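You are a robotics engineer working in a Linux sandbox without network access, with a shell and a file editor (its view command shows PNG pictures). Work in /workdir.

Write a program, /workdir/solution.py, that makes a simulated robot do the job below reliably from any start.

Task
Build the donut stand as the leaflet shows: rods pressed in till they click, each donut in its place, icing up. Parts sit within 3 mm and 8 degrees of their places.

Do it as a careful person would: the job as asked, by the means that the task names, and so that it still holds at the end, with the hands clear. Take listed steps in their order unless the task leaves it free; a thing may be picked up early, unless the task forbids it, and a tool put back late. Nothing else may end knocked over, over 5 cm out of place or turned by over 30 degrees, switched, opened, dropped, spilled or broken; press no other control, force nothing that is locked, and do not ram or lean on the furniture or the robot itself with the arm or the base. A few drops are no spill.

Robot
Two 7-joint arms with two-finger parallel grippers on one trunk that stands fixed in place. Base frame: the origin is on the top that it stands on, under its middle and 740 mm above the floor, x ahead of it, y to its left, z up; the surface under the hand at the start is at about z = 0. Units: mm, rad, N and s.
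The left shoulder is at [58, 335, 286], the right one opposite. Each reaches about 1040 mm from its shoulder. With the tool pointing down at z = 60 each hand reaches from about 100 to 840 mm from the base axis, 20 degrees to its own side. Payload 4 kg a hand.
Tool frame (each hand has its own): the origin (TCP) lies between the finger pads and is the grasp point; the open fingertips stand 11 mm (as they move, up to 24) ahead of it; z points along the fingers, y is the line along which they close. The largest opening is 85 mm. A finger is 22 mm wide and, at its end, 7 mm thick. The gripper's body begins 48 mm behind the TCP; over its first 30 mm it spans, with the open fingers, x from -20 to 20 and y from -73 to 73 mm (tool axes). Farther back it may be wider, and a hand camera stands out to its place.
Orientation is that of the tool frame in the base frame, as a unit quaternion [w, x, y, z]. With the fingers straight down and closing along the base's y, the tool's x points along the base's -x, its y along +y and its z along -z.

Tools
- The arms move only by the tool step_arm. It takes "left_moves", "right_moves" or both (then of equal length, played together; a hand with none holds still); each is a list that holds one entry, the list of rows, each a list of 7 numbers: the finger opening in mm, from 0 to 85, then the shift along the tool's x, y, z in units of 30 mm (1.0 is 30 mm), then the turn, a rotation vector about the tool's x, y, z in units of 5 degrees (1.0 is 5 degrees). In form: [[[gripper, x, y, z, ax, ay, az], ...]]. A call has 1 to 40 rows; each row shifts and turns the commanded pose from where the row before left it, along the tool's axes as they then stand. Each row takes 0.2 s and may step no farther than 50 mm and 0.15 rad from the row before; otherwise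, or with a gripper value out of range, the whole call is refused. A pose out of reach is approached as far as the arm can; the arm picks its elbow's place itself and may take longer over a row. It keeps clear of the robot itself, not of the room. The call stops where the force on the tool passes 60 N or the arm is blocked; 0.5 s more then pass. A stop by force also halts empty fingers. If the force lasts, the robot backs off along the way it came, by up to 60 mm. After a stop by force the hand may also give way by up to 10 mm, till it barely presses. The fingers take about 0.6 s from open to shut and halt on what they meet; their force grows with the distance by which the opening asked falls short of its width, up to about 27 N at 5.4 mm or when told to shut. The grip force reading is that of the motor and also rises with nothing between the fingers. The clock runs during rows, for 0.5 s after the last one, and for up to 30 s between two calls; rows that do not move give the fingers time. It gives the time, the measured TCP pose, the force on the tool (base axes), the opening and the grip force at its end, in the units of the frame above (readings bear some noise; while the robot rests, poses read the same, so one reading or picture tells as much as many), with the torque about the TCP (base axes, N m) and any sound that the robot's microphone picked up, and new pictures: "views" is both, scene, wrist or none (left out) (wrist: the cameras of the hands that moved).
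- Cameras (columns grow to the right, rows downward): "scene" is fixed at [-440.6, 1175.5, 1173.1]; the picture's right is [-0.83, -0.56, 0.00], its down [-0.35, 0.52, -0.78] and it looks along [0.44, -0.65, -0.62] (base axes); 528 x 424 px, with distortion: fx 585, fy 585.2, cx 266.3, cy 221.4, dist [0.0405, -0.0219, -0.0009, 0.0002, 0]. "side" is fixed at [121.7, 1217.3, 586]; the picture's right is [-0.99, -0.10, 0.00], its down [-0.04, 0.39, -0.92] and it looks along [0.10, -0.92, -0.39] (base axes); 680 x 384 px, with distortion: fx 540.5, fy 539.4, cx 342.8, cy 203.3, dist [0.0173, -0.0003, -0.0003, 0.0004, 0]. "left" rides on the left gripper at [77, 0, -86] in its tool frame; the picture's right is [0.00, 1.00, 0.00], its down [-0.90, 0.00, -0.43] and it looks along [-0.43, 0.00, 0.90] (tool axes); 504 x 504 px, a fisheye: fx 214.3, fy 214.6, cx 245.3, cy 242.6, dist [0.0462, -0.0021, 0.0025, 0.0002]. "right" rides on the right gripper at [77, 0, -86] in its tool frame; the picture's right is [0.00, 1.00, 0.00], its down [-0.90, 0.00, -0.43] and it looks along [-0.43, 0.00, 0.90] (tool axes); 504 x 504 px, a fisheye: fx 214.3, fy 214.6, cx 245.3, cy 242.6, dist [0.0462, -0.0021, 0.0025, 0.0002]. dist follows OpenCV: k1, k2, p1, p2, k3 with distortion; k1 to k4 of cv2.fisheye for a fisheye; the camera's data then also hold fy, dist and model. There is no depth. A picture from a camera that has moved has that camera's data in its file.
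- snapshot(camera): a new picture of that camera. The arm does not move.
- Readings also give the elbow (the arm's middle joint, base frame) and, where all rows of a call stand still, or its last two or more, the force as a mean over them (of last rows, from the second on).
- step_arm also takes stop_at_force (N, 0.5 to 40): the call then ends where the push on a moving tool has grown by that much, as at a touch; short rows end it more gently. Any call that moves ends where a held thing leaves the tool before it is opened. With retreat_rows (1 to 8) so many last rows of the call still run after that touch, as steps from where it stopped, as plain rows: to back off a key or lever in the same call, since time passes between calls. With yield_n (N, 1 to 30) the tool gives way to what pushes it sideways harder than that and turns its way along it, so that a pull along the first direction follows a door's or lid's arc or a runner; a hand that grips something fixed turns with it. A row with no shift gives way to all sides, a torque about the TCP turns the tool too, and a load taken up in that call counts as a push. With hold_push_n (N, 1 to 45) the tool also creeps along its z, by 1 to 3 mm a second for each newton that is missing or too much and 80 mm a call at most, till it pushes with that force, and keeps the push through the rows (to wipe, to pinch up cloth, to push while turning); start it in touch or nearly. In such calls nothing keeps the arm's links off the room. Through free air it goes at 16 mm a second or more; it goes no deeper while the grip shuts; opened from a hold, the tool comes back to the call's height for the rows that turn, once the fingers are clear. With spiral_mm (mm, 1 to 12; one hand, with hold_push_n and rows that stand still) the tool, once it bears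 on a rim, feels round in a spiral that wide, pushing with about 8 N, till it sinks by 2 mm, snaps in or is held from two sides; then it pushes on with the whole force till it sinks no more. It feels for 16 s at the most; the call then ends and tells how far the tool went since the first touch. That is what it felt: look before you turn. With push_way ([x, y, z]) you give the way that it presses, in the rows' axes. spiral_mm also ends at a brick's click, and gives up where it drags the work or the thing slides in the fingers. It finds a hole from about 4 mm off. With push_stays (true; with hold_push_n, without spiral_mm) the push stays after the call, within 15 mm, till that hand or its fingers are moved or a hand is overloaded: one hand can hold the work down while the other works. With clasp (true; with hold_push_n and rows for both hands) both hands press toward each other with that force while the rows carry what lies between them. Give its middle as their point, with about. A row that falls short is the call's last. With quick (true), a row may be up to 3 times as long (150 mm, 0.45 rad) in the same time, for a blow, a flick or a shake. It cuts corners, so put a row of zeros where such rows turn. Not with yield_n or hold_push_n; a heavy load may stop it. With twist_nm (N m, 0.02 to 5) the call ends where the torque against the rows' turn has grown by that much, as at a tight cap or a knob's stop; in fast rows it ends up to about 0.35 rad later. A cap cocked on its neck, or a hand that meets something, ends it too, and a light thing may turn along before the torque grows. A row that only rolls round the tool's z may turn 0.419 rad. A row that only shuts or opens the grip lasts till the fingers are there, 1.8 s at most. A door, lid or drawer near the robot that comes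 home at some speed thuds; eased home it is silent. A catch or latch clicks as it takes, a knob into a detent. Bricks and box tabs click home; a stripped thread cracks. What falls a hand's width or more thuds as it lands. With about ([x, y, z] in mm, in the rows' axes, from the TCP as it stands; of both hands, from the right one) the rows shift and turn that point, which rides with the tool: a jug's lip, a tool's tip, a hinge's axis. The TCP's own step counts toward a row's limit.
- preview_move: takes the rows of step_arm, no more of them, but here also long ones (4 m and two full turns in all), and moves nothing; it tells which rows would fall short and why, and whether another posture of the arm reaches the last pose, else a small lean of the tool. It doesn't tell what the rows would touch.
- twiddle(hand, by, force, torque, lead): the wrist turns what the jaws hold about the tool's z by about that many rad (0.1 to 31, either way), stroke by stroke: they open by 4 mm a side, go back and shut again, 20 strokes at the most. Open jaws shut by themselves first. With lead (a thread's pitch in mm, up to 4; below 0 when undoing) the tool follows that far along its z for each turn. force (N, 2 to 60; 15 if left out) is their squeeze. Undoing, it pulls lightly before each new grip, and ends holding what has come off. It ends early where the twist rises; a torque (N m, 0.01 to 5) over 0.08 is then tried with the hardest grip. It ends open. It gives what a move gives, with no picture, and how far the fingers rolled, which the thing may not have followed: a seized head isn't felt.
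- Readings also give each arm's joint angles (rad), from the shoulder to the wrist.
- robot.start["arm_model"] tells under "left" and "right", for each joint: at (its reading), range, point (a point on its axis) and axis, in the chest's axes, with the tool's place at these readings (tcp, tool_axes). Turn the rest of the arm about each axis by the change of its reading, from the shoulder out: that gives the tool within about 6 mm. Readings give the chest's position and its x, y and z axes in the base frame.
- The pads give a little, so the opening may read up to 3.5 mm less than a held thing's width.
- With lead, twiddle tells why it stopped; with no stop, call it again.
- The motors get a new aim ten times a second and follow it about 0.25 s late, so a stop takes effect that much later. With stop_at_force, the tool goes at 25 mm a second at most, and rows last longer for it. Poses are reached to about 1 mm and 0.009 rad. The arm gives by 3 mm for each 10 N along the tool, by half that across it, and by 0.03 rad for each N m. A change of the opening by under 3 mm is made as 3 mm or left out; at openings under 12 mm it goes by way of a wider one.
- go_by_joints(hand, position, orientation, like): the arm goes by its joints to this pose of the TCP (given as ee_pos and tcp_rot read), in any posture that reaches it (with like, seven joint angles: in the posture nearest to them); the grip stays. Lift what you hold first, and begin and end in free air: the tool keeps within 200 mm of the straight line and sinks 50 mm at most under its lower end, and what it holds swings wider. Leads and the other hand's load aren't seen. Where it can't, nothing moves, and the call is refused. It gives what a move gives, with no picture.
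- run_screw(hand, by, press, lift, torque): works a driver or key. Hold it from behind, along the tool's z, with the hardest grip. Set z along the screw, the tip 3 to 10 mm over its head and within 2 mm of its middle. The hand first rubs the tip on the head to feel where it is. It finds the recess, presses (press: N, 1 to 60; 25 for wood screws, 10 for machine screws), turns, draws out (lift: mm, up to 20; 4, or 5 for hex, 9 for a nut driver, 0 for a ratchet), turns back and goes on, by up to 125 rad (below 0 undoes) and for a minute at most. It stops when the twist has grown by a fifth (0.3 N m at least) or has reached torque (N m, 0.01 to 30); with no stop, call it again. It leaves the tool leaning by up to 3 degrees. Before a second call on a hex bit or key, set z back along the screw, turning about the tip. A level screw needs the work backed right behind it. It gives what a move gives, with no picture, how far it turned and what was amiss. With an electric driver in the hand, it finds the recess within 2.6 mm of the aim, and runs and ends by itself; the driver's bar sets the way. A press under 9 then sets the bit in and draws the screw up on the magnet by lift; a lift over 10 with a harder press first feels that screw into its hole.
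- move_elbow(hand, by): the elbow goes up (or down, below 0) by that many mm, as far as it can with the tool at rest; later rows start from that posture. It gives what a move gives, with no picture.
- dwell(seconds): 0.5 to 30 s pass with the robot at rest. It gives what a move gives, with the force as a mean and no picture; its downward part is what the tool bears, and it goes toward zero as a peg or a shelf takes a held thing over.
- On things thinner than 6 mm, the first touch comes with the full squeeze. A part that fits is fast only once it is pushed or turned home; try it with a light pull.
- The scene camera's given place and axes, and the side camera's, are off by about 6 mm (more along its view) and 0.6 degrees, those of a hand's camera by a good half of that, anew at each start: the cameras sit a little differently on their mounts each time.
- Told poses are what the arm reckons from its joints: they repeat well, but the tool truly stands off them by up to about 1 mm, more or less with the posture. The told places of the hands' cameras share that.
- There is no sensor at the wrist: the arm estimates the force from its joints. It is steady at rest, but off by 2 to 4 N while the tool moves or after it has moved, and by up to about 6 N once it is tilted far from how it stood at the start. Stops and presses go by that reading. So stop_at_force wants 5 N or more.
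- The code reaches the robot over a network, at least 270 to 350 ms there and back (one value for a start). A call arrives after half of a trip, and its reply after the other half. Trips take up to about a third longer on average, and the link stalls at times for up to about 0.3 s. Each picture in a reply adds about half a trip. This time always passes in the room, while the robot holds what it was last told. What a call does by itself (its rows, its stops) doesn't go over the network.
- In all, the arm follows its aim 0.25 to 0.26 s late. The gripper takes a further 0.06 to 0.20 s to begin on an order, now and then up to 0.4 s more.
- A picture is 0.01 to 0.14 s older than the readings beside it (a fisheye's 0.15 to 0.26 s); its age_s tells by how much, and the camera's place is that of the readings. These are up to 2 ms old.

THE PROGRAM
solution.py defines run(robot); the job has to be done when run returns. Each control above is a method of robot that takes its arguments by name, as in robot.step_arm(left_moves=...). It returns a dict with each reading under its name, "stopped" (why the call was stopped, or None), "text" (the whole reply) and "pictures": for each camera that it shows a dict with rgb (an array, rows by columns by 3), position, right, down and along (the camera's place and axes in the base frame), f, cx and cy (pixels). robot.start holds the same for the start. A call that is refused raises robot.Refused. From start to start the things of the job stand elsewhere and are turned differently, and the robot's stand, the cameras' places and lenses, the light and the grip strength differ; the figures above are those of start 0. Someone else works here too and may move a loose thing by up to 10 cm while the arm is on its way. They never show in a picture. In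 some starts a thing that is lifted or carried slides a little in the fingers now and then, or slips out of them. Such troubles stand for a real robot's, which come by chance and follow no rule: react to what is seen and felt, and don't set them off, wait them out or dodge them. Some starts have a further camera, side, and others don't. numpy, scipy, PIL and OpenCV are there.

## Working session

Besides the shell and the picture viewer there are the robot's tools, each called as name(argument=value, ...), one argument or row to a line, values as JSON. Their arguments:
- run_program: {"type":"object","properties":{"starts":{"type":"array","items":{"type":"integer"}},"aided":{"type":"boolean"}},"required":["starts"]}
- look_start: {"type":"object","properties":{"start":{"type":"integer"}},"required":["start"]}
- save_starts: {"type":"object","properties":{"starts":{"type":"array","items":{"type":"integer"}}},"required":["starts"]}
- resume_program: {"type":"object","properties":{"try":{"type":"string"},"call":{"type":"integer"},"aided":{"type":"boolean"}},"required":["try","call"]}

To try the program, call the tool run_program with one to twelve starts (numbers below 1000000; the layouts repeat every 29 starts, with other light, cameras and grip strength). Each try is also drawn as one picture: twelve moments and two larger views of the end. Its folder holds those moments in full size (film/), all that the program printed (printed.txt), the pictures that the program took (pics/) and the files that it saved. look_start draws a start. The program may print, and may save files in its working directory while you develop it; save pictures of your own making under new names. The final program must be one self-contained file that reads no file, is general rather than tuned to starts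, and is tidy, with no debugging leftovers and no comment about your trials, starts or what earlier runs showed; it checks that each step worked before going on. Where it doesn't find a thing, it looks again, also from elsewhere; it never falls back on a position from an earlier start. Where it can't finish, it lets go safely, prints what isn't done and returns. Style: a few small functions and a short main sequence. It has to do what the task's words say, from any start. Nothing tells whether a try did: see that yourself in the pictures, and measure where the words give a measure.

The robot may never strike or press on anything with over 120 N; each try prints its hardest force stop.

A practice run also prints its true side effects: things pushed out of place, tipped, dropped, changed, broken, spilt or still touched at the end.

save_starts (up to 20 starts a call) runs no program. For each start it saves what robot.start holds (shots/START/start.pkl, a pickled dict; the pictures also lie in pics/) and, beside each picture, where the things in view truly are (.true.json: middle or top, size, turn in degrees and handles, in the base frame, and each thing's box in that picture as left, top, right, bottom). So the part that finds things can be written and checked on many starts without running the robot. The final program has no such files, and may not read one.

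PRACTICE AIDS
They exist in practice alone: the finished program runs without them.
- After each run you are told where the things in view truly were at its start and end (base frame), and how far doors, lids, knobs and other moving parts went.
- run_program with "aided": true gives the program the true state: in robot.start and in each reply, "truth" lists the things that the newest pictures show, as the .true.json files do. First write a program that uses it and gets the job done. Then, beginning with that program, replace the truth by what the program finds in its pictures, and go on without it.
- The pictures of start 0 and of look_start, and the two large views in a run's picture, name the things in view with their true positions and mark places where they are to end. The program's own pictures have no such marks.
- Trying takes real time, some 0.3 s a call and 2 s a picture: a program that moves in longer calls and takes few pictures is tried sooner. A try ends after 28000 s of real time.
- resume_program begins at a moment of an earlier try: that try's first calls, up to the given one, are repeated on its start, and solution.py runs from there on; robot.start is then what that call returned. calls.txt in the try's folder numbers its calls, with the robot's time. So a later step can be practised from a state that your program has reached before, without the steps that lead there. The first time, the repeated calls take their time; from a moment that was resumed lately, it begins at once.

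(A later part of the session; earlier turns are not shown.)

```bash
cd /workdir && ls && wc -l src/*.py && cat build.sh && cat force.sh && cat exp_force.py
```

```text
__pycache__
build.sh
cal.py
crop.py
d0r.npy
d1.py
d10.py
d11.py
d12.py
d13.py
d14.py
d15.py
d16.py
d2.py
d3.py
d4.py
d5.py
d6.py
d7.py
d8.py
d9.py
dg.py
dg2.py
dg3.py
dry.py
ed.py
ex.py
ex2.py
exp1.py
exp_drop.py
exp_flip.py
exp_force.py
fk.py
force.sh
fr.py
fy.py
fy2.py
geo.py
gridv.py
lay.py
lg.sh
mont.py
mv.py
mv2.py
near.py
off.py
pics
plan_test.py
proto.py
proto2.py
pt2.py
pt3.py
rk.py
rods.py
runs
seg.sh
shots
sign_test.py
sign_test2.py
slide.py
slips.py
slips2.py
solution.py
src
src_v1
src_v2
src_v3
src_v4
src_v5
src_v6
src_v7
src_v8
start0
t1.py
t10.py
t11.py
t12.py
t13.py
t14.py
t15.py
t16.py
t17.py
t18.py
t19.py
t2.py
t20.py
t21.py
t22.py
t3.py
t4.py
t5.py
t6.py
t7.py
t8.py
t9.py
tr.py
v
vt.py
   67 src/dbg.py
  123 src/p1_model.py
  240 src/p2_arm.py
   56 src/p3_picture.py
  118 src/p4_find.py
  141 src/p5_edges.py
   87 src/p5b_fallen.py
  130 src/p6_plan.py
  177 src/p7_job.py
  308 src/p8_hand.py
  240 src/p9_main.py
 1687 total
#!/bin/bash
# ./build.sh [final] | [RUN STEP [COUNT]]
cd /workdir
if [ "$1" = final ]; then cat src/p[0-9]*.py | grep -v '^ *note(' | sed -e :a -e '/^\n*$/{$d;N;ba' -e '}' > solution.py; exit; fi
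cat src/p[0-9]*.py > solution.py
python3 - "$@" >> solution.py <<'P'
import sys,pickle,glob
a=sys.argv[1:]; R=None; C=0
if a and a[0]!='-':
    d=glob.glob(f'/workdir/runs/{a[0]}*')[0]; R=pickle.load(open(d+'/states.pkl','rb'))[int(a[1])]
    L=open(d+'/log.txt').read().split('\n'); T=[l.split()[1] for l in L if l.startswith(f'#{R[0]} ')][0]
    print('resume',d,'log call',R[0],T,[l for l in open(d+'/calls.txt').read().split('\n') if l and abs(float(l.split()[1])-float(T[1:]))<0.6],file=sys.stderr)
if len(a)>2: C=int(a[2])
if len(a)>3: R=(int(a[3]),R[1],a[4])
print(f'RESUME={R!r}\nCOUNT={C}')
P
cat src/dbg.py >> solution.py
python3 -m py_compile solution.py
#!/bin/bash
cd /workdir; ./build.sh - 0 0 && cat exp_force.py >> solution.py && echo "FORCE=$1" >> solution.py && python3 -m py_compile solution.py

_carry=carry; _DROPPED=set()
def carry(b,goal,grasp):
    part=b.load.part; arm=b.load.arm
    if part.name in FORCE and part.name not in _DROPPED:
        _DROPPED.add(part.name); rng=np.random.default_rng(int(abs(b.base[0]*1000))+len(_DROPPED))
        s=rng.uniform(0.0,0.9); spot=np.array([*(arm.aim[:2]*(1-s)+s*goal.foot[:2]+rng.uniform(-40,40,2)*s),arm.aim[2]+5])
        arm.glide(spot,spin(rng.uniform(-70,70)*s)*arm.facing*Rot.from_euler('xy',rng.normal(0,5,2),degrees=True))
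        arm.grip(arm.width+8); b.load=None; note('FORCED',arm.point)
        raise Slipped('forced drop')
    return _carry(b,goal,grasp)
_ms=measure_stray
def measure_stray(b,name,spot):
    r=_ms(b,name,spot); note('TRUE',str([(t['centre'],t['yaw'],t['tilt']) for t in _S['truth'] or [] if name in t['name']])); return r
_ds=do_step
def do_step(b,name,place):
    try: _ds(b,name,place)
    except Trouble as t: print('GAVE UP',name); note('GAVE UP',name)
_mg=make_good
def make_good(b,name,place):
    if b.setbacks[name]>3: raise Trouble('x')
    return _mg(b,name,place)
import builtins
def print(*a):
    if ': x.' not in str(a[0]): builtins.print(*a)
```

```bash
cd /workdir && cat src/p1_model.py src/p2*.py src/p3*.py
```

```text
"""Builds the donut stand: rods, discs, donuts, finials and sign, in the leaflet's order."""
import collections
import functools
import itertools
from dataclasses import dataclass

import cv2
import numpy as np
from scipy.optimize import least_squares
from scipy.spatial.transform import Rotation as Rot

# ---------------------------------------------------------------- the kit (mm, degrees)

UP = np.array([0.0, 0.0, 1.0])
BASE_TOP, RACK_TOP, TRAY_TOP = 24.0, 20.0, 5.0
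BUSHES = {'left': (-95, 16), 'middle': (0, 16), 'right': (95, 16)}
SLOT = (0, -51.1)
PEGS = [(x, y, RACK_TOP) for step, y in ((75, 0), (70, -70)) for x in (-step, 0, step)]
SEAT = 8.0
CAP_DEPTH, FIGURE_LEAN = 13.0, 9.5
HALF_THICKNESS = {'rod': 4.0, 'finial': 11.5, 'sign': 3.0}

# name: kind, width, height, place in the rack
KIT = {
    'short rod': ('rod', 8, 100, (-70, 64, 4)),
    'medium rod': ('rod', 8, 126, (0, 64, 4)),
    'long rod': ('rod', 8, 152, (70, 64, 4)),
    'horseshoe': ('finial', 23, 65, (-70, -70, RACK_TOP)),
    'trophy': ('finial', 23, 65, (0, -70, RACK_TOP)),
    'rose': ('finial', 23, 65, (70, -70, RACK_TOP)),
    'sign': ('sign', 72, 37, (0, -120, 4)),
    'disc': ('disc', 56, 11, None),
    'chocolate': ('donut', 54, 26, None),
    'strawberry': ('donut', 54, 26, None),
    'vanilla': ('donut', 54, 26, None),
    'dough': ('donut', 54, 26, None),  # any donut that lies icing down
}
STEPS = [
    ('medium rod', 'left'), ('long rod', 'middle'), ('short rod', 'right'),
    ('disc', 'left'), ('disc', 'middle'), ('disc', 'right'),
    ('strawberry', 'left'), ('chocolate', 'middle'), ('vanilla', 'right'),
    ('vanilla', 'left'), ('strawberry', 'middle'), ('chocolate', 'right'),
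    ('chocolate', 'left'), ('vanilla', 'middle'), ('strawberry', 'middle'),
    ('rose', 'right'), ('horseshoe', 'left'), ('trophy', 'middle'),
    ('sign', 'slot'),
]


class Trouble(Exception):
    """A step did not go as it should."""


class Slipped(Trouble):
    """The load has left the fingers."""


class Part:
    """A part of the kit; foot is the middle of its underside, axis the way from there to its top."""

    def __init__(self, name, foot, yaw=0.0, axis=UP, racked=False):
        self.name, self.foot, self.yaw, self.axis, self.racked = name, foot, yaw, axis, racked
        self.kind, self.width, self.height, self.home = KIT[name]
        self.is_ring, self.lying = self.kind in ('disc', 'donut'), axis[2] < 0.75

    def along(self, share):
        return self.foot + share * self.height * self.axis

    def axes(self, heading):
        """Its own axes, turned about its z by the heading."""
        tilt = np.arccos(self.axis[2]) * spin(bearing_of(self.axis)).apply([0, 1, 0])
        return Rot.from_rotvec(tilt) * spin(self.yaw + heading)

    def blocks(self):
        """Upright rounded boxes round it: x, y, yaw, half length, half width, radius, top."""
        if self.axis[2] < 1:
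            top = max(self.foot[2], self.along(1)[2]) + 4
            return [(*self.along(0.5)[:2], bearing_of(self.axis), apart(self.foot, self.along(0.5)), 0, self.width / 2, top)]
        x, y, z = self.foot
        if self.kind == 'sign':
            return [(x, y, self.yaw, 36, 3, 0, z + self.height)]
        if self.kind == 'finial':
            return [(x, y, 0, 0, 0, 11.5, z + 22), (x, y, self.yaw, 21, 7, 0, z + self.height)]
        if self.kind == 'donut':
            return [(x, y, 0, 0, 0, 27, z + 19), (x, y, 0, 0, 0, 21, z + self.height)]
        return [(x, y, 0, 0, 0, self.width / 2, z + self.height)]

    def shells(self):
        """Point sets whose convex hulls hold it."""
        for x, y, yaw, length, width, radius, top in self.blocks():
            rim = circle(radius + 2, 12) + np.sign(circle(1, 12)) * [length, width, 0]
            yield at((x, y, yaw), [*(rim + self.foot[2] * UP), *(rim + top * UP)])


def spin(yaw):
    return Rot.from_euler('z', yaw, degrees=True)


def at(frame, points):
    """Points given in a frame (x, y, yaw) on the table, in the robot's base frame."""
    return spin(frame[2]).apply(np.array(points, float)) + [frame[0], frame[1], 0]


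def within(frame, points):
    """The reverse of at."""
    return spin(-frame[2]).apply(points - np.array([frame[0], frame[1], 0]))


def circle(radius, count=24):
    return radius * spin((np.arange(count)[:, None] + 0.5) * 360 / count).apply([1, 0, 0])


def bearing_of(way):
    return np.degrees(np.arctan2(way[1], way[0]))


def unit(v):
    return v / np.linalg.norm(v, axis=-1, keepdims=True)


def apart(a, b):
    return float(np.hypot(a[0] - b[0], a[1] - b[1]))


# ---------------------------------------------------------------- arms

SIGN = {'left': 1, 'right': -1}
UPPER_ARM, FOREARM, WRIST_TO_TCP = 421.0, 314.0, 309.5
TOUCH, CREEP = 6.0, 1.2  # the force that counts as a touch, and the stride in which one is felt for


def attitude(yaw, pitch=0.0):
    """Fingers down, the camera facing along yaw; a pitch below 0 brings the camera on top."""
    return Rot.from_euler('ZY', [yaw, -pitch], degrees=True) * Rot.from_quat([0, 1, 0, 0])


def heading_of(turn):
    return bearing_of(turn.apply([0, 1, 0])) - 90


def posture(side, point, turn, swivel=0.0):
    """Joint angles for a tool pose, the elbow swivelled from on top, and their room to their ends."""
    def zyz(m):
        return np.arctan2(m[1, 2], m[0, 2]), np.arccos(np.clip(m[2, 2], -1, 1)), np.arctan2(m[2, 1], -m[2, 0])

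    s = SIGN[side]
    wrist = point - WRIST_TO_TCP * turn.apply(UP) - [60, 330 * s, 286]
    span, bearing = np.linalg.norm(wrist), np.arctan2(wrist[1], wrist[0])
    elbow = np.arccos(np.clip((span ** 2 - UPPER_ARM ** 2 - FOREARM ** 2) / (2 * UPPER_ARM * FOREARM), -1, 1))
    lift = np.arccos(wrist[2] / span) - np.arcsin(min(1, FOREARM * np.sin(elbow) / span))
    upper = Rot.from_rotvec(swivel * wrist / span) * Rot.from_euler('ZY', [bearing, lift])
    a, b, c = zyz(upper.as_matrix()) if swivel else (bearing, lift, 0.0)
    if abs(c) > np.pi / 2:
        a, b, c = a - np.pi * np.sign(a), -b, c - np.pi * np.sign(c)
    roll, flex, twist = zyz(((upper * Rot.from_euler('y', elbow)).inv() * turn * spin(180)).as_matrix())
    room = min((span - 247) / 80, (728 - span) / 60, 2.0 - flex, flex - 0.3, 2.5 - abs(roll),
               2.85 - abs(twist), 2.0 - abs(bearing), (np.hypot(*wrist[:2]) - 150) / 100)
    return [-s * a, b, s * c, elbow, s * roll, flex, s * twist], room


def fingertip(opening):
    """How far the fingertips stand ahead of the TCP."""
    return np.interp(opening, [0, 25, 55, 72, 85], [24, 23.5, 20, 15.5, 11])


def box(x0, x1, y0, y1, z0, z1):
    """Points on a box's surface."""
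    ticks = [np.linspace(a, b, int((b - a) / 7) + 2) for a, b in ((x0, x1), (y0, y1), (z0, z1))]
    grid = np.stack(np.meshgrid(*ticks), -1).reshape(-1, 3)
    return grid[((grid == grid.min(0)) | (grid == grid.max(0))).any(1)]


def gripper(opening):
    """The gripper's pieces, as points in the tool frame."""
    half, tip = opening / 2, fingertip(opening)
    knee, root = np.array([0, half + 30, tip - 40]), np.array([0, 66, -68])
    outer = np.vstack([box(-14, 14, -14, 0, -3, 0) + p for p in np.linspace(knee, root, 8)])
    inner = np.vstack([box(-19, 19, 0, 10, -3, 0) + p for p in np.linspace([0, half + 3, tip - 38], [0, 12, -70], 8)])
    finger = [box(-11, 11, half, half + 9, tip - 37, tip), outer, inner]
    return finger + [p * [1, -1, 1] for p in finger] + [box(-20, 20, -36, 36, -78, -48),
                                                        box(-32, 32, -42, 42, -100, -78)]


@functools.cache
def hull(opening):
    """Points all over the hand, its camera and the wrist, in the tool frame."""
    wrist = [circle(38 if z > -150 else 48, 30) + z * UP for z in range(-100, -330, -10)]
    return np.vstack([*gripper(opening), *wrist, box(-56, -30, -22, 22, -120, -80), box(66, 97, -14, 14, -112, -80),
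                      box(38, 70, -10, 10, -122, -102), box(35, 85, -45, 45, -165, -135)])


def clearance(points, blocks):
    """The least distance of the points from the blocks."""
    blocks = np.array(blocks, float)
    blocks = blocks[np.hypot(*(blocks[:, :2] - points[0, :2]).T) - blocks[:, 3:6].sum(1) < 330]
    x, y, yaw, length, width, radius, top = blocks.T[..., None]
    dx, dy, c, s = points[:, 0] - x, points[:, 1] - y, np.cos(np.radians(yaw)), np.sin(np.radians(yaw))
    beside = np.hypot(np.maximum(abs(dx * c + dy * s) - length, 0), np.maximum(abs(dy * c - dx * s) - width, 0))
    return np.maximum(beside - radius, points[:, 2] - top).min(initial=100)


def best_posture(side, points, turn):
    """The posture at the first point that keeps most room at all of them, and that room."""
    best = None, -np.inf
    for swivel in (0.0, 0.45, -0.45):
        found = [posture(side, point, turn, swivel) for point in points]
        room = min(0.45, *(r for _, r in found)) - 0.1 * abs(swivel)
        if room > best[1]:
            best = found[0][0], room
        if room > 0.35:
            break
    return best


def aloft(side, point, turn, height):
    """The point raised to travel height, and drawn toward the shoulder if it is far out."""
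    high = np.array([point[0], point[1], max(height, point[2])])
    wrist = high - WRIST_TO_TCP * turn.apply(UP) - [60, 330 * SIGN[side], 286]
    excess = np.hypot(*wrist[:2]) - np.sqrt(650 ** 2 - wrist[2] ** 2)
    return high - max(0, excess) * unit(wrist * [1, 1, 0])


class Arm:
    """One arm: its last readings, the pose that it was last told, and its camera's mounting error."""

    def __init__(self, robot, side):
        self.robot, self.side, self.clicks, self.load = robot, side, 0, None
        self.read(robot.start)
        self.aim, self.facing, self.opening = self.point, self.turn, 85.0
        self.mounting = np.zeros(6)

    def read(self, reply):
        w, x, y, z = reply[f'{self.side}_tcp_rot']
        self.point, self.turn = np.array(reply[f'{self.side}_ee_pos'], float), Rot.from_quat([x, y, z, w])
        self.width, self.squeeze = reply[f'{self.side}_gripper_width'], reply[f'{self.side}_finger_force']
        self.force = np.array(reply[f'{self.side}_wrist_force'], float)
        self.clicks += any(line.startswith('heard') and 'snap' in line for line in reply['text'].splitlines())

    def rest(self):
        """Waits a moment; gives the grip force."""
        self.read(self.robot.dwell(seconds=0.8))
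        return self.squeeze

    def holds(self):
        """Whether the fingers bear on something; a doubtful reading is taken again at rest."""
        return (self.squeeze > 0.4 or any(self.rest() > 0.4 for _ in range(3))) and self.width > 3

    def settle(self, reply, point, turn):
        """Notes where a call toward a pose has left the hand, and that its load is still there; gives any stop."""
        self.read(reply)
        way, stop = point - self.aim, reply['stopped'] or 'out of reach' * ('out of reach' in reply['text'])
        if "row's line" in stop:
            point = self.aim + way * np.clip((self.point - self.aim) @ way / (way @ way), 0, 1)
        elif stop:
            point, turn = self.point, self.turn
        self.aim, self.facing = point, turn
        if self.load and not self.load.is_there():
            self.load = None
            raise Slipped('it slipped out of the fingers')
        return stop

    def moves(self, rows):
        return {f'{self.side}_moves': [[[float(v) for v in (self.opening, *row)] for row in rows]]}

    def step(self, rows, point, turn, **feel):
        try:
            return self.settle(self.robot.step_arm(**self.moves(rows), **feel), point, turn)
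        except self.robot.Refused as refusal:
            raise Trouble(f'a move was refused ({refusal})') from refusal

    def move(self, point, stride=40, **feel):
        """Goes straight to the point; tells whether it got there, rather than to a touch that was asked for."""
        for _ in range(4):
            way = self.facing.inv().apply(point - self.aim)
            count = int(np.clip(np.ceil(np.linalg.norm(way) / stride), 1, 40))
            stop = self.step([[*way / count / 30, 0, 0, 0]] * count, point, self.facing, **feel)
            if 'left the tool' not in stop:
                break
        if stop and "row's line" not in stop:
            raise Trouble(f'the {self.side} hand did not get to {point.round()} ({stop})')
        return not stop

    def face(self, turn):
        """Turns the tool a little, on the spot."""
        way = (self.facing.inv() * turn).as_rotvec(degrees=True)
        count = int(np.linalg.norm(way) / 8) + 1
        self.step([[0, 0, 0, *way / count / 5]] * count, self.aim, turn)

    def sink(self, by):
        """Goes straight down, creeping at the end; tells whether it got there, rather than to a touch."""
        end = self.aim - by * UP
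        return ((by < 20 or self.move(end + 8 * UP, 10, stop_at_force=TOUCH))
                and self.move(end, CREEP, stop_at_force=TOUCH))

    def grip(self, *openings):
        """Moves the fingers through the openings in turn."""
        self.opening, self.load = openings[-1], None
        rows = [[float(opening)] + [0.0] * 6 for opening in (*openings, self.opening, self.opening)]
        self.settle(self.robot.step_arm(**{f'{self.side}_moves': [rows]}), self.aim, self.facing)

    def swing(self, point, turn, onward=(), choosy=True):
        """Goes through free air by the joints, into a posture that also suits the onward points."""
        x, y, z, w = turn.as_quat().tolist()
        wish = {'like': [float(q) for q in best_posture(self.side, [point, *onward], turn)[0]]} if choosy else {}
        try:
            reply = self.robot.go_by_joints(hand=self.side, position=point.tolist(), orientation=[w, x, y, z], **wish)
        except self.robot.Refused:
            return False
        return not self.settle(reply, point, turn)

    def rows_through(self, poses):
        """The rows that lead through the poses, or none if the arm would fall short of one."""
        rows = [[*r.inv().apply(q - p) / 30, *(r.inv() * t).as_rotvec(True) / 5]
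                for (p, r), (q, t) in itertools.pairwise([(self.aim, self.facing), *poses])]
        fine = len(rows) <= 40 and 'every row is in reach' in self.robot.preview_move(**self.moves(rows))['text']
        return rows if fine else []

    def reaches(self, points):
        way = [point for start, end in itertools.pairwise([self.aim, *points])
               for point in np.linspace(start, end, int(np.linalg.norm(end - start) / 30) + 2)[1:]]
        return not way or bool(self.rows_through([(point, self.facing) for point in way]))

    def path(self, point, turn, yaw):
        """Poses a row apart on the straight way to a pose, the hand turning about the vertical by yaw."""
        lean = ((spin(yaw) * self.facing).inv() * turn).as_rotvec(degrees=True)
        count = int(max(np.linalg.norm(point - self.aim) / 45, (abs(yaw) + np.linalg.norm(lean)) / 8.4)) + 1
        return [(self.aim + s * (point - self.aim), spin(s * yaw) * self.facing * Rot.from_rotvec(s * lean, True))
                for s in np.linspace(0, 1, count + 1)[1:]]

    def glide(self, point, turn, onward=()):
        """Goes straight through free air, turning the way round that winds the wrist least if the arm can."""
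        short = (heading_of(turn) - heading_of(self.facing) + 180) % 360 - 180
        paths = [self.path(point, turn, yaw) for yaw in (short, short - np.copysign(360, short))]
        for poses in sorted(paths, key=lambda poses: max(abs(posture(self.side, *pose)[0][6]) for pose in poses)):
            if rows := self.rows_through(poses + [(p, turn) for p in onward]):
                return not self.step(rows[:len(poses)], point, turn)
        return False

    def jump(self, point, turn, onward=()):
        """Gets to a pose from which the onward points are in reach, if need be by a detour; tells whether it did."""
        front = np.array([420.0, 280.0 * SIGN[self.side], 380.0]), attitude(180)
        ways = self.swing, self.glide, self.swing, self.glide, functools.partial(self.swing, choosy=False)
        for attempt, go in enumerate(ways):
            if attempt > 1 and not self.swing(*front):
                self.glide(*front)
            if go(point, turn, onward) and self.reaches(onward):
                return True
        return False

    def rise(self):
        """Goes up to where the hand is above everything."""
        if self.aim[2] < 220:
            self.move(np.array([*self.aim[:2], 220]))
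        self.move(aloft(self.side, self.aim, self.facing, 290))

    def park(self):
        spot = np.array([150.0, 820.0 * SIGN[self.side], 350.0])
        if np.linalg.norm(self.point - spot) > 20:
            self.jump(spot, attitude(-110 * SIGN[self.side]))

    def look(self):
        return Picture(self.robot.snapshot(camera=self.side)['pictures'][self.side], self)


# ---------------------------------------------------------------- pictures


class Picture:
    """A hand camera's picture, with what the hand and other things hide in it."""

    def __init__(self, shot, arm):
        self.shot, self.mounting = shot, arm.mounting
        rgb = cv2.GaussianBlur(shot['rgb'].astype(np.float32), (0, 0), 0.6)
        grey = (rgb.min(2) > 0.72 * rgb.max(2)) & (rgb.min(2) > 80) & (rgb.max(2) < 245)
        tint = np.median(rgb[grey] / rgb[grey].mean(1, keepdims=True), 0)
        self.rgb = np.maximum(rgb / tint.astype(np.float32), rgb * (rgb > 245))
        self.open = np.zeros(rgb.shape[:2], np.uint8)
        cv2.circle(self.open, (round(shot['cx']), round(shot['cy'])), 240, 1, -1)
        for piece in gripper(arm.width):
            self.hide(arm.point + arm.turn.apply(piece))
        self.bench_grey = np.median(self.plan(arm.point * [1, 1, 0], 200, 8)[1][..., 0])

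    def pose(self, mounting=None):
        """The camera's place and axes, corrected by its mounting error (mm, degrees)."""
        error = self.mounting if mounting is None else mounting
        axes = np.array([self.shot['right'], self.shot['down'], self.shot['along']], float)
        return self.shot['position'] + error[:3] @ axes, Rot.from_rotvec(-error[3:], degrees=True).as_matrix() @ axes

    def project(self, points, mounting=None):
        place, axes = self.pose(mounting)
        local = (points - place) @ axes.T
        off = np.hypot(local[..., 0], local[..., 1]) + 1e-9
        angle = np.arctan2(off, local[..., 2])
        bent = angle * np.polyval([*self.shot['dist'][::-1], 1], np.minimum(angle, 1.6) ** 2) / off
        return local[..., :2] * bent[..., None] * [self.shot['f'], self.shot['fy']] + [self.shot['cx'], self.shot['cy']]

    def hide(self, points):
        cv2.fillConvexPoly(self.open, cv2.convexHull(self.project(points).round().astype(np.int32)), 0)

    def behind(self, parts):
        """Marks what the parts hide."""
        for part in parts:
            for shell in part.shells():
                self.hide(shell)
        return self

    def read(self, pixels):
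        """Colours at the pixels, and whether each is in plain view."""
        grid = pixels.reshape(-1, pixels.shape[-2], 2).astype(np.float32)
        values = cv2.remap(self.rgb, grid, None, cv2.INTER_LINEAR)
        seen = cv2.remap(self.open, grid, None, cv2.INTER_NEAREST) > 0
        return values.reshape(*pixels.shape[:-1], -1), seen.reshape(pixels.shape[:-1])

    def plan(self, middle, reach, cell):
        """The level plane round the middle as seen from above: its points, colours and what is seen."""
        ticks = np.arange(-reach, reach + cell / 2, cell)
        points = middle + np.stack([*np.meshgrid(ticks, ticks), np.zeros((len(ticks),) * 2)], -1)
        return points, *self.read(self.project(points))
```

```bash
cd /workdir && cat src/p4*.py src/p5_*.py src/p5b*.py
```

```text
# ---------------------------------------------------------------- finding things by colour

# log red/green, log blue/green, least and most brightness
COLOURS = {
    'strawberry': (0.5, 0.13, 90, 300), 'vanilla': (0.06, -0.12, 110, 300), 'chocolate': (0.41, -0.21, 40, 190),
    'dough': (0.36, -0.53, 90, 300), 'disc': (0.23, -0.38, 105, 300), 'rack': (0.2, -0.14, 35, 135),
    'rose': (0.88, 0.08, 40, 300), 'horseshoe': (-0.48, -0.34, 35, 300), 'trophy': (-0.25, 0.49, 40, 300),
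}


def field(x0, x1, y0, y1, pitch=6):
    xs, ys = (np.linspace(a, b, int((b - a) / pitch) + 1) for a, b in ((x0, x1), (y0, y1)))
    return np.array([(x, y, 0) for x in xs for y in ys])


def border(x0, x1, y0, y1, pitch=6):
    points = field(x0, x1, y0, y1, pitch)
    return points[np.isin(points[:, 0], (x0, x1)) | np.isin(points[:, 1], (y0, y1))]


def likeness(rgb, name):
    """How much each pixel looks like the named thing, 0 to 1; glare may have paled its colour."""
    *hue, least, most = COLOURS[name]
    logs, bright, hue = np.log(rgb + 3), rgb.max(-1), np.array(hue)
    colour = logs[..., ::2] - logs[..., 1:2]
    depth = np.clip(colour @ hue / (hue @ hue), np.interp(bright, [225, 265], [1, 0.65]), 1.3)
    off = np.linalg.norm(colour - depth[..., None] * hue, axis=-1) / (0.055 + 0.13 * np.linalg.norm(hue))
    return np.clip(1.6 - off, 0, 1) * np.clip(np.minimum(bright - least, most - bright) / 20, 0, 1)


def search(picture, layers, marks, middle, reach, yaws=(0,), cell=3.0):
    """Scores a pattern of marks (points, layer, weight) at all places; gives places, scores and yaws."""
    half = int(max(np.linalg.norm(points, axis=1).max() for points, _, _ in marks) / cell) + 2
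    places, rgb, seen = picture.plan(middle, (round(reach / cell) + half) * cell, cell)
    maps = np.dstack(layers(rgb, seen)).astype(np.float32)
    scores = []
    for yaw in yaws:
        kernel = np.zeros((2 * half + 1, 2 * half + 1, maps.shape[2]), np.float32)
        for points, layer, weight in marks:
            x, y, _ = (spin(yaw).apply(points) / cell + half).round().astype(int).T
            np.add.at(kernel, (y, x, layer), weight / len(points))
        scores.append(cv2.matchTemplate(maps, kernel, cv2.TM_CCORR))
    places = places[half:-half, half:-half]
    on_bench = (places[..., 0] > 40) & (places[..., 0] < 500)
    return places, np.max(scores, 0) * on_bench, np.array(yaws)[np.argmax(scores, 0)]


def best_frame(places, scores, yaws):
    best = np.unravel_index(scores.argmax(), scores.shape)
    return scores[best], np.array([*places[best][:2], yaws[best]], float)


def spot_base(picture, middle, reach, yaws=range(0, 360, 3)):
    """A white slab with three dark bushes and a dark slot; gives a score and its frame."""
    bushes = np.vstack([circle(3, 6) + [*bush, 0] for bush in BUSHES.values()])
    marks = [(field(-135, 135, -35, 55, 15), 0, 0.5), (border(-138, 138, -62, 61), 0, 1.0),
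             (border(-153, 153, -76, 76), 0, -0.6), (field(-34, 34, -54, -48, 3), 0, -0.5), (bushes, 0, -0.4)]
    return best_frame(*search(picture, lambda rgb, seen: [np.where(seen, np.minimum(rgb[..., 2] / 210, 1), 0.6)],
                              marks, np.array([*middle[:2], BASE_TOP]), reach, yaws))


def spot_rack(picture, middle, reach, yaws=range(0, 360, 4)):
    """A dark wooden board, at first with three oak discs across it; gives a score and its frame."""
    discs = np.vstack([circle(16, 10) + [x, 0, 0] for x in (-75, 0, 75)])
    marks = [(field(-95, 95, -130, 78, 15), 0, 0.5), (border(-98, 98, -134, 81), 0, 0.5),
             (border(-112, 112, -148, 95), 0, -0.5), (discs, 1, 0.5)]
    return best_frame(*search(picture, lambda rgb, seen: [likeness(rgb, 'rack') * seen, likeness(rgb, 'disc') * seen],
                              marks, np.array([*middle[:2], RACK_TOP + 3]), reach, yaws))


def spot_rings(picture, name, middle, reach):
    """The discs, or donuts of one icing, whose tops lie at the middle's height; gives scores and places."""
    body = np.vstack([circle(radius, 36) for radius in (11, 15, 19, 22, 24)])
    marks = [(body, 0, 1.0), (np.vstack([circle(30, 36), circle(34, 36)]), 0, -1.0), (circle(1.5, 4), 0, -0.25)]
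    places, scores, _ = search(picture, lambda rgb, seen: [np.where(seen, likeness(cv2.medianBlur(rgb, 5), name), 0.2)],
                               marks, middle, reach, cell=1.5)
    scores = cv2.GaussianBlur(scores, (0, 0), 1)
    peaks = (scores == cv2.dilate(scores, np.ones((35, 35)))) & (scores > 0.3)
    return sorted(zip(scores[peaks], places[peaks]), key=lambda found: -found[0])


def brass(rgb):
    return np.clip(2 * np.log((rgb[..., 0] + rgb[..., 1] + 10) / (2 * rgb[..., 2] + 10)) - 0.8, 0, 1)


def spot_rod_end(picture, end, is_top):
    """An end of an upright rod, which may glare; gives a score and its place."""
    def layers(rgb, seen):
        return [np.where(seen, np.maximum(brass(rgb), np.clip((rgb[..., 1] - 215) / 30, 0, 0.8)), 0.2)]

    tip, out = circle(1, 16)[circle(1, 16)[:, 0] > 0], (end - picture.pose()[0]) * (1 if is_top else -1)
    sides = np.vstack([field(-16, 0, y, y, 1) for y in (-5.5, 5.5)])
    marks = [(field(-16, 0, -2.5, 2.5, 1), 0, 0.65), (sides, 0, -0.65), (2.5 * tip, 0, 0.35), (5.5 * tip, 0, -0.35)]
    score, frame = best_frame(*search(picture, layers, marks, end, 22, bearing_of(out) + np.arange(-30, 31, 10), 0.7))
    return score, np.array([*frame[:2], end[2]]) + unit(out * [1, 1, 0]) * is_top


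def spot_bar(picture, length, middle, reach, yaws=range(0, 180, 3), cell=2.0):
    """A brass bar, as it shows on the level of the middle; gives a score and its frame."""
    def layers(rgb, seen):
        return [np.where(seen, np.clip((rgb[..., 1] - rgb[..., 2] - 12) / 30, 0, 1), 0.1)]

    marks = [(field(1 - length / 2, length / 2 - 1, -2.5, 2.5, 1), 0, 1.0),
             (np.vstack([field(-length / 2, length / 2, y, y, 1) for y in (-10, 10)]), 0, -1.0)]
    return best_frame(*search(picture, layers, marks, middle, reach, yaws, cell))


def spot_bar_ends(picture, length, middle):
    """Where a fallen rod's ends show on the level of the middle; if it is propped up, it seems longer or shorter."""
    def fullest(spans, *where):
        return max(((*spot_bar(picture, span, *where), span) for span in spans), key=lambda f: (f[0] - 0.35) * f[2])

    _, frame, span = fullest(length * np.arange(0.6, 1.7, 0.08), middle, 60)
    score, frame, span = fullest(span + np.arange(-10, 11, 2), at(frame, middle * UP), 10,
                                 frame[2] + np.arange(-3, 3.1, 0.5), 0.8)
    return score, at(frame, [[x, 0, middle[2]] for x in (-span / 2, span / 2)])


# ---------------------------------------------------------------- measuring things by their edges


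def round_edge(centre, radius, count=24):
    """An edge as rows of a point, its outward way and its way along."""
    out = circle(1, count)
    return np.stack([centre + radius * out, out, np.cross(UP, out)], 1)


def straight_edge(start, end, out, pitch=4):
    start, end = np.array(start, float), np.array(end, float)
    points = np.linspace(start, end, int(np.linalg.norm(end - start) / pitch) + 3)[1:-1]
    return np.stack(np.broadcast_arrays(points, np.array(out, float), unit(end - start)), 1)


def square_edge(x0, x1, y0, y1, z, pitch=4):
    return np.vstack([straight_edge((x0, y, z), (x1, y, z), (0, s, 0), pitch) for y, s in ((y0, -1), (y1, 1))] +
                     [straight_edge((x, y0, z), (x, y1, z), (s, 0, 0), pitch) for x, s in ((x0, -1), (x1, 1))])


def placed(edge, pose):
    """The edge moved to a pose: x, y, yaw and a rise."""
    moved = edge @ spin(pose[2]).as_matrix().T
    moved[:, 0] += [pose[0], pose[1], pose[3]]
    return moved


def faces_camera(edge, pose, picture):
    """For each point of a slab's top edge, whether the side face under it is turned to the camera."""
    moved = placed(edge, pose)
    return ((picture.pose()[0] - moved[:, 0]) * moved[:, 1]).sum(1) > 0


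def outline(part, picture):
    """The edge of a round part as the camera sees it, in the part's own frame."""
    edge = round_edge([0, 0, 0], 1, 48)
    out = edge[:, 1]
    sight = part.foot + part.width / 2 * out + min(part.height, 22) / 2 * UP - picture.pose()[0]
    normal = unit(out - UP * (out * sight).sum(1, keepdims=True) / sight[:, 2:])
    if part.kind == 'donut':
        bulge = np.array([10.5, 10.5, 13])
        edge[:, 0] = 16 * out + 13 * UP + unit(normal * bulge) * bulge
    elif part.kind == 'rod':
        edge[:, 0] = 3.3 * out
    else:
        edge[:, 0] = part.width / 2 * out + UP * min(part.height, 22) * (normal[:, 2:] > 0)
    edge[:, 1] = normal
    return edge[normal[:, 2] < 0] if part.kind == 'rod' else edge


def trace(picture, edge, reach, rise):
    """Finds the edge in the picture, up to reach pixels across it: pixels, normals, and which are sound.

    Across it, outward, the colours weighted by rise grow; with no rise any change of colour counts."""
    pixels = picture.project(edge[:, 0])
    normals = unit(picture.project(edge[:, 0] + 0.1 * edge[:, 2]) - pixels)[:, ::-1] * [1, -1]
    normals *= np.sign(((picture.project(edge[:, 0] + 0.1 * edge[:, 1]) - pixels) * normals).sum(1))[:, None]
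    steps = np.arange(-reach - 1, reach + 1.1, 0.5)
    rgb, seen = picture.read(pixels[:, None] + steps[:, None] * normals[:, None])
    change = rgb[:, 4:] - rgb[:, :-4]
    change = np.linalg.norm(change, axis=2) / 1.7 if rise is None else change @ rise
    best = change[:, 1:-1].argmax(1) + 1
    before, peak, after = (change[np.arange(len(best)), best + k] for k in (-1, 0, 1))
    offset = steps[best + 2] + 0.25 * (before - after) / np.minimum(before - 2 * peak + after, -1e-6)
    sound = (peak > 14) & (peak >= before) & (peak >= after)
    return pixels + offset[:, None] * normals, normals, sound & seen.all(1), seen.all(1)


def misfit(picture, edge, traced, mounting=None):
    pixels, normals, sound, _ = traced
    return ((picture.project(edge[sound, 0], mounting) - pixels[sound]) * normals[sound]).sum(1)


def fit(picture, edges, guess, leeway, reaches=(5, 3, 2)):
    """Fits a thing's edges (edge, rise, weight) from a guessed pose that may be off by about leeway.

    Gives the pose and the share of the edge in view that was found."""
    guess, leeway = np.array(guess, float), np.array(leeway, float)
    pose, edges = guess, [edge for edge in edges if len(edge[0])]
    for reach in reaches:
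        traces = [trace(picture, placed(edge, pose), reach, rise) for edge, rise, _ in edges]

        def errors(shift):
            return [misfit(picture, placed(edge, guess + shift * leeway), traced) * weight
                    for (edge, _, weight), traced in zip(edges, traces)]

        shift = least_squares(lambda s: np.concatenate([*errors(s), 0.5 * s]), (pose - guess) / leeway,
                              loss='soft_l1' if reach > 2 else 'cauchy', f_scale=0.5, x_scale=1 / leeway).x
        pose = guess + shift * leeway
    found = sum((abs(error) < 0.9 * weight).sum() for error, (_, _, weight) in zip(errors(shift), edges))
    return pose, found / max(sum(traced[3].sum() for traced in traces), 0.2 * sum(len(e[0]) for e in edges))


BRASS_EDGE = np.vstack([square_edge(-38.7, 38.7, SLOT[1] - 6.7, SLOT[1] + 6.7, BASE_TOP, 3)] +
                       [round_edge([*bush, BASE_TOP], 8.3) for bush in BUSHES.values()])
BASE_EDGE = square_edge(-144.2, 144.2, -66.85, 66.85, BASE_TOP, 6)
RACK_EDGE = square_edge(-104.3, 104.3, -138.7, 89.2, RACK_TOP)
RED, GREEN, BLUE = np.eye(3)


def fit_base(picture, guess):
    far_edge = BASE_EDGE[~faces_camera(BASE_EDGE, guess, picture)]
    edges = [(BRASS_EDGE, BLUE, 1), (far_edge, -(RED + GREEN + BLUE) / 3, 0.7)]
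    return fit(picture, edges, guess, [2, 2, 0.5, 1], (4, 2))


def fit_rack(picture, guess):
    edge = RACK_EDGE.copy()
    edge[faces_camera(edge, guess, picture), 0, 2] = 0
    return fit(picture, [(edge, BLUE, 1)], guess, [4, 4, 2, 0.5], (7, 4, 2))


def locate(picture, frame, fit_slab, spot_slab):
    """A slab's frame and the share of its edge that was found; if much is missed, it is sought round about."""
    pose, share = fit_slab(picture, [*frame, 0])
    if share < 0.85:
        rough = spot_slab(picture, frame, 110, frame[2] + np.arange(-30, 31, 3))[1]
        shifts = itertools.product((0, -9, 9), (0, -9, 9), (0, -4, 4))
        best, most = max((fit_slab(picture, [*(start + shift), 0]) for shift in shifts for start in (frame, rough)),
                         key=lambda found: found[1])
        if most > max(0.6, share + 0.1):
            pose, share = fit_slab(picture, [*best[:3], 0])
    return pose[:3], share


def calibrate(pictures, frames):
    """The camera's mounting error and the base's frame, from views of the base's brass from several sides."""
    traces = [trace(p, placed(BRASS_EDGE, pose), 2, BLUE) for p, pose in zip(pictures, frames)]

    def errors(x):
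        mounting, frame, slips = x[:6], x[6:9], x[9:].reshape(-1, 4)
        views = [misfit(picture, placed(BRASS_EDGE, np.append(frame, 0) + slip * [1, 1, 0.15, 1]), traced, mounting)
                 for picture, traced, slip in zip(pictures, traces, slips)]
        return np.concatenate([*views, 1.0 * x[9:], 0.15 * mounting[:3], 1.0 * mounting[3:]])

    start = np.concatenate([np.zeros(6), frames[0][:3], np.zeros(4 * len(pictures))])
    start = least_squares(errors, start).x
    x = least_squares(errors, start, loss='soft_l1', f_scale=0.5).x
    return x[:6], x[6:9]


# ---------------------------------------------------------------- finding a finial or the sign in any pose

# a ring inside each figure's edge: half width, half height, rise over the cap's middle, and an inner ring's scale
FIGURES = {'rose': (16, 16, 34, 0.55), 'trophy': (17, 10, 42, 0.5), 'horseshoe': (17, 18, 31, 0.82)}


def looks(picture, name, rgb):
    """How much colours look like the part's body, like its print, and like its white card."""
    logs, bright = np.log(rgb + 3), rgb[..., 0] / picture.bench_grey
    red, yellow = logs[..., 0] - logs[..., 1], logs[..., 1] - logs[..., 2]
    card = np.clip(2.5 - 14 * np.ptp(logs, axis=-1), 0, 1) * np.clip(4 * (bright - 1), 0, 1)
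    if name == 'sign':
        slate = np.clip(6 * (0.8 - bright), 0, 1) * np.clip(2.5 - 16 * abs(red + 0.03), 0, 1)
        return slate, np.clip(8 * yellow, 0, 1) * (abs(red) < 0.1), card
    cap = likeness(rgb, name)
    return cap, cap if name == 'rose' else np.clip(5 * yellow - 0.4, 0, 1) * (red > 0), card


def spot_strays(pictures, earlier, name, near):
    """Places that look like a finial's cap or the sign and did not in the earlier pictures, the likeliest first."""
    def scored(picture):
        return search(picture, lambda rgb, seen: [np.where(seen, looks(picture, name, rgb)[0], 0.2)],
                      [(body, 0, 1), (around, 0, -0.8)], near * [1, 1, 0] + 14 * UP, 330, range(0, 180, 10))

    body, around = (field(-30, 30, -6, 6, 3), border(-46, 46, -34, 34)) if name == 'sign' else (circle(5), circle(24))
    places = scored(pictures[0])[0]
    now, before = (np.max([scored(picture)[1] for picture in group], 0) for group in (pictures, earlier))
    news = cv2.GaussianBlur(now - 0.8 * cv2.dilate(before, np.ones((13, 13))).clip(0.2) + 0.16, (0, 0), 1)
    scores = news - np.linalg.norm(places[..., :2] - near[:2], axis=-1) / 700
    peaks = (scores == cv2.dilate(scores, np.ones((31, 31)))) & (news > 0.3)
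    return places[peaks][np.argsort(-scores[peaks])]


def showing(picture, name, places, turns, points):
    """The looks of points on the part, for each of its poses."""
    rgb, seen = picture.read(picture.project(places[:, None] + points @ turns.inv().as_matrix()))
    return np.where(seen, looks(picture, name, rgb), 0.3)


def upright(points):
    return points[:, [0, 2, 1]]


def finial_scores(picture, name, places, turns):
    """How well the cap and the figure show, each by its area in view, for each pose of the cap's middle."""
    see, ring = functools.partial(showing, picture, name, places, turns), circle(1, 16)
    (width, height, rise, hole), lean = FIGURES[name], Rot.from_euler('x', -FIGURE_LEAN, degrees=True)
    middle, front = lean.apply([0, -4.9, rise]), lean.apply([0, -1, 0])
    sight = turns.inv().apply(unit(picture.pose()[0] - places))[:, None]
    across = unit(np.cross(sight, UP))
    out = ring[:, :1] * across + ring[:, 1:2] * np.cross(sight, across)
    rim = 11.5 * unit(out * [1, 1, 0]) + 11 * np.sign(out * UP)
    points = np.hstack([0.4 * rim, 0.8 * rim, rim + 2.5 * out])
    crossing = points - middle - sight * ((points - middle) @ front / (sight @ front))[..., None]
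    bare = np.hypot(crossing[..., 0] / (width + 5), crossing[..., 2] / (height + 5)) > 1
    cap = ((see(points)[0] * np.repeat([0.7, 0.7, -0.7], 16) - np.repeat([0.2, 0.2, 0], 16)) * bare).sum(1) / 16
    inner, beside = (see(middle + lean.apply(upright(points))).mean(-1) for points in (
        np.vstack([ring, hole * ring]) * [width, height, 0], ring[ring[:, 1] > -0.6] * [width + 10, height + 10, 0]))
    (_, ink, card), facing = inner - beside, sight[:, 0] @ front
    stance = np.interp(turns.apply(UP)[:, 2], [-0.7, -0.4, 0.8, 0.95], [-1, 0, 0, 0.1])  # it can't stand on its figure
    return cap + abs(facing) * (1.6 * ink * (facing > 0) + 0.8 * card - 0.2) + stance


def sign_scores(picture, name, places, turns):
    """How well the plate and the letters in its upper half show, for each pose of its middle."""
    blank, edge, beside, letters = (showing(picture, name, places, turns, upright(points)).mean(-1) for points in (
        field(-30, 30, -12, -1, 5), border(-34, 34, -16, 16, 5), border(-41, 41, -23, 23, 8), field(-26, 26, 4, 11, 3)))
    return 0.4 * blank[0] + 0.6 * edge[0] - 0.6 * beside[0] + 0.5 * letters[1] - 0.5


def climb(pictures, name, near, reach, climbers=80, tries=25):
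    """The pose that shows best in the pictures, by climbing from many; gives its score, place and turn."""
    def score():
        return np.mean([(sign_scores if name == 'sign' else finial_scores)(p, name, places, turns) for p in pictures], 0)

    dice = np.random.default_rng(0)
    places, turns = near + dice.normal(0, reach, (6000, 3)), Rot.random(6000, dice)
    best = np.argsort(-score())[:climbers]
    for spread in (5, 4, 3, 2, 1.5, 1, 0.5):
        steps = dice.normal(0, spread, (climbers * tries, 6)) * (np.arange(climbers * tries) % tries > 0)[:, None]
        places = places[best.repeat(tries)] + steps[:, :3] * min(1, reach / 5)
        turns = turns[best.repeat(tries)] * Rot.from_rotvec(steps[:, 3:] / 18)
        scores = score()
        best = scores.reshape(climbers, tries).argmax(1) + tries * np.arange(climbers)
    return scores.max(), places[scores.argmax()], turns[scores.argmax()]
```

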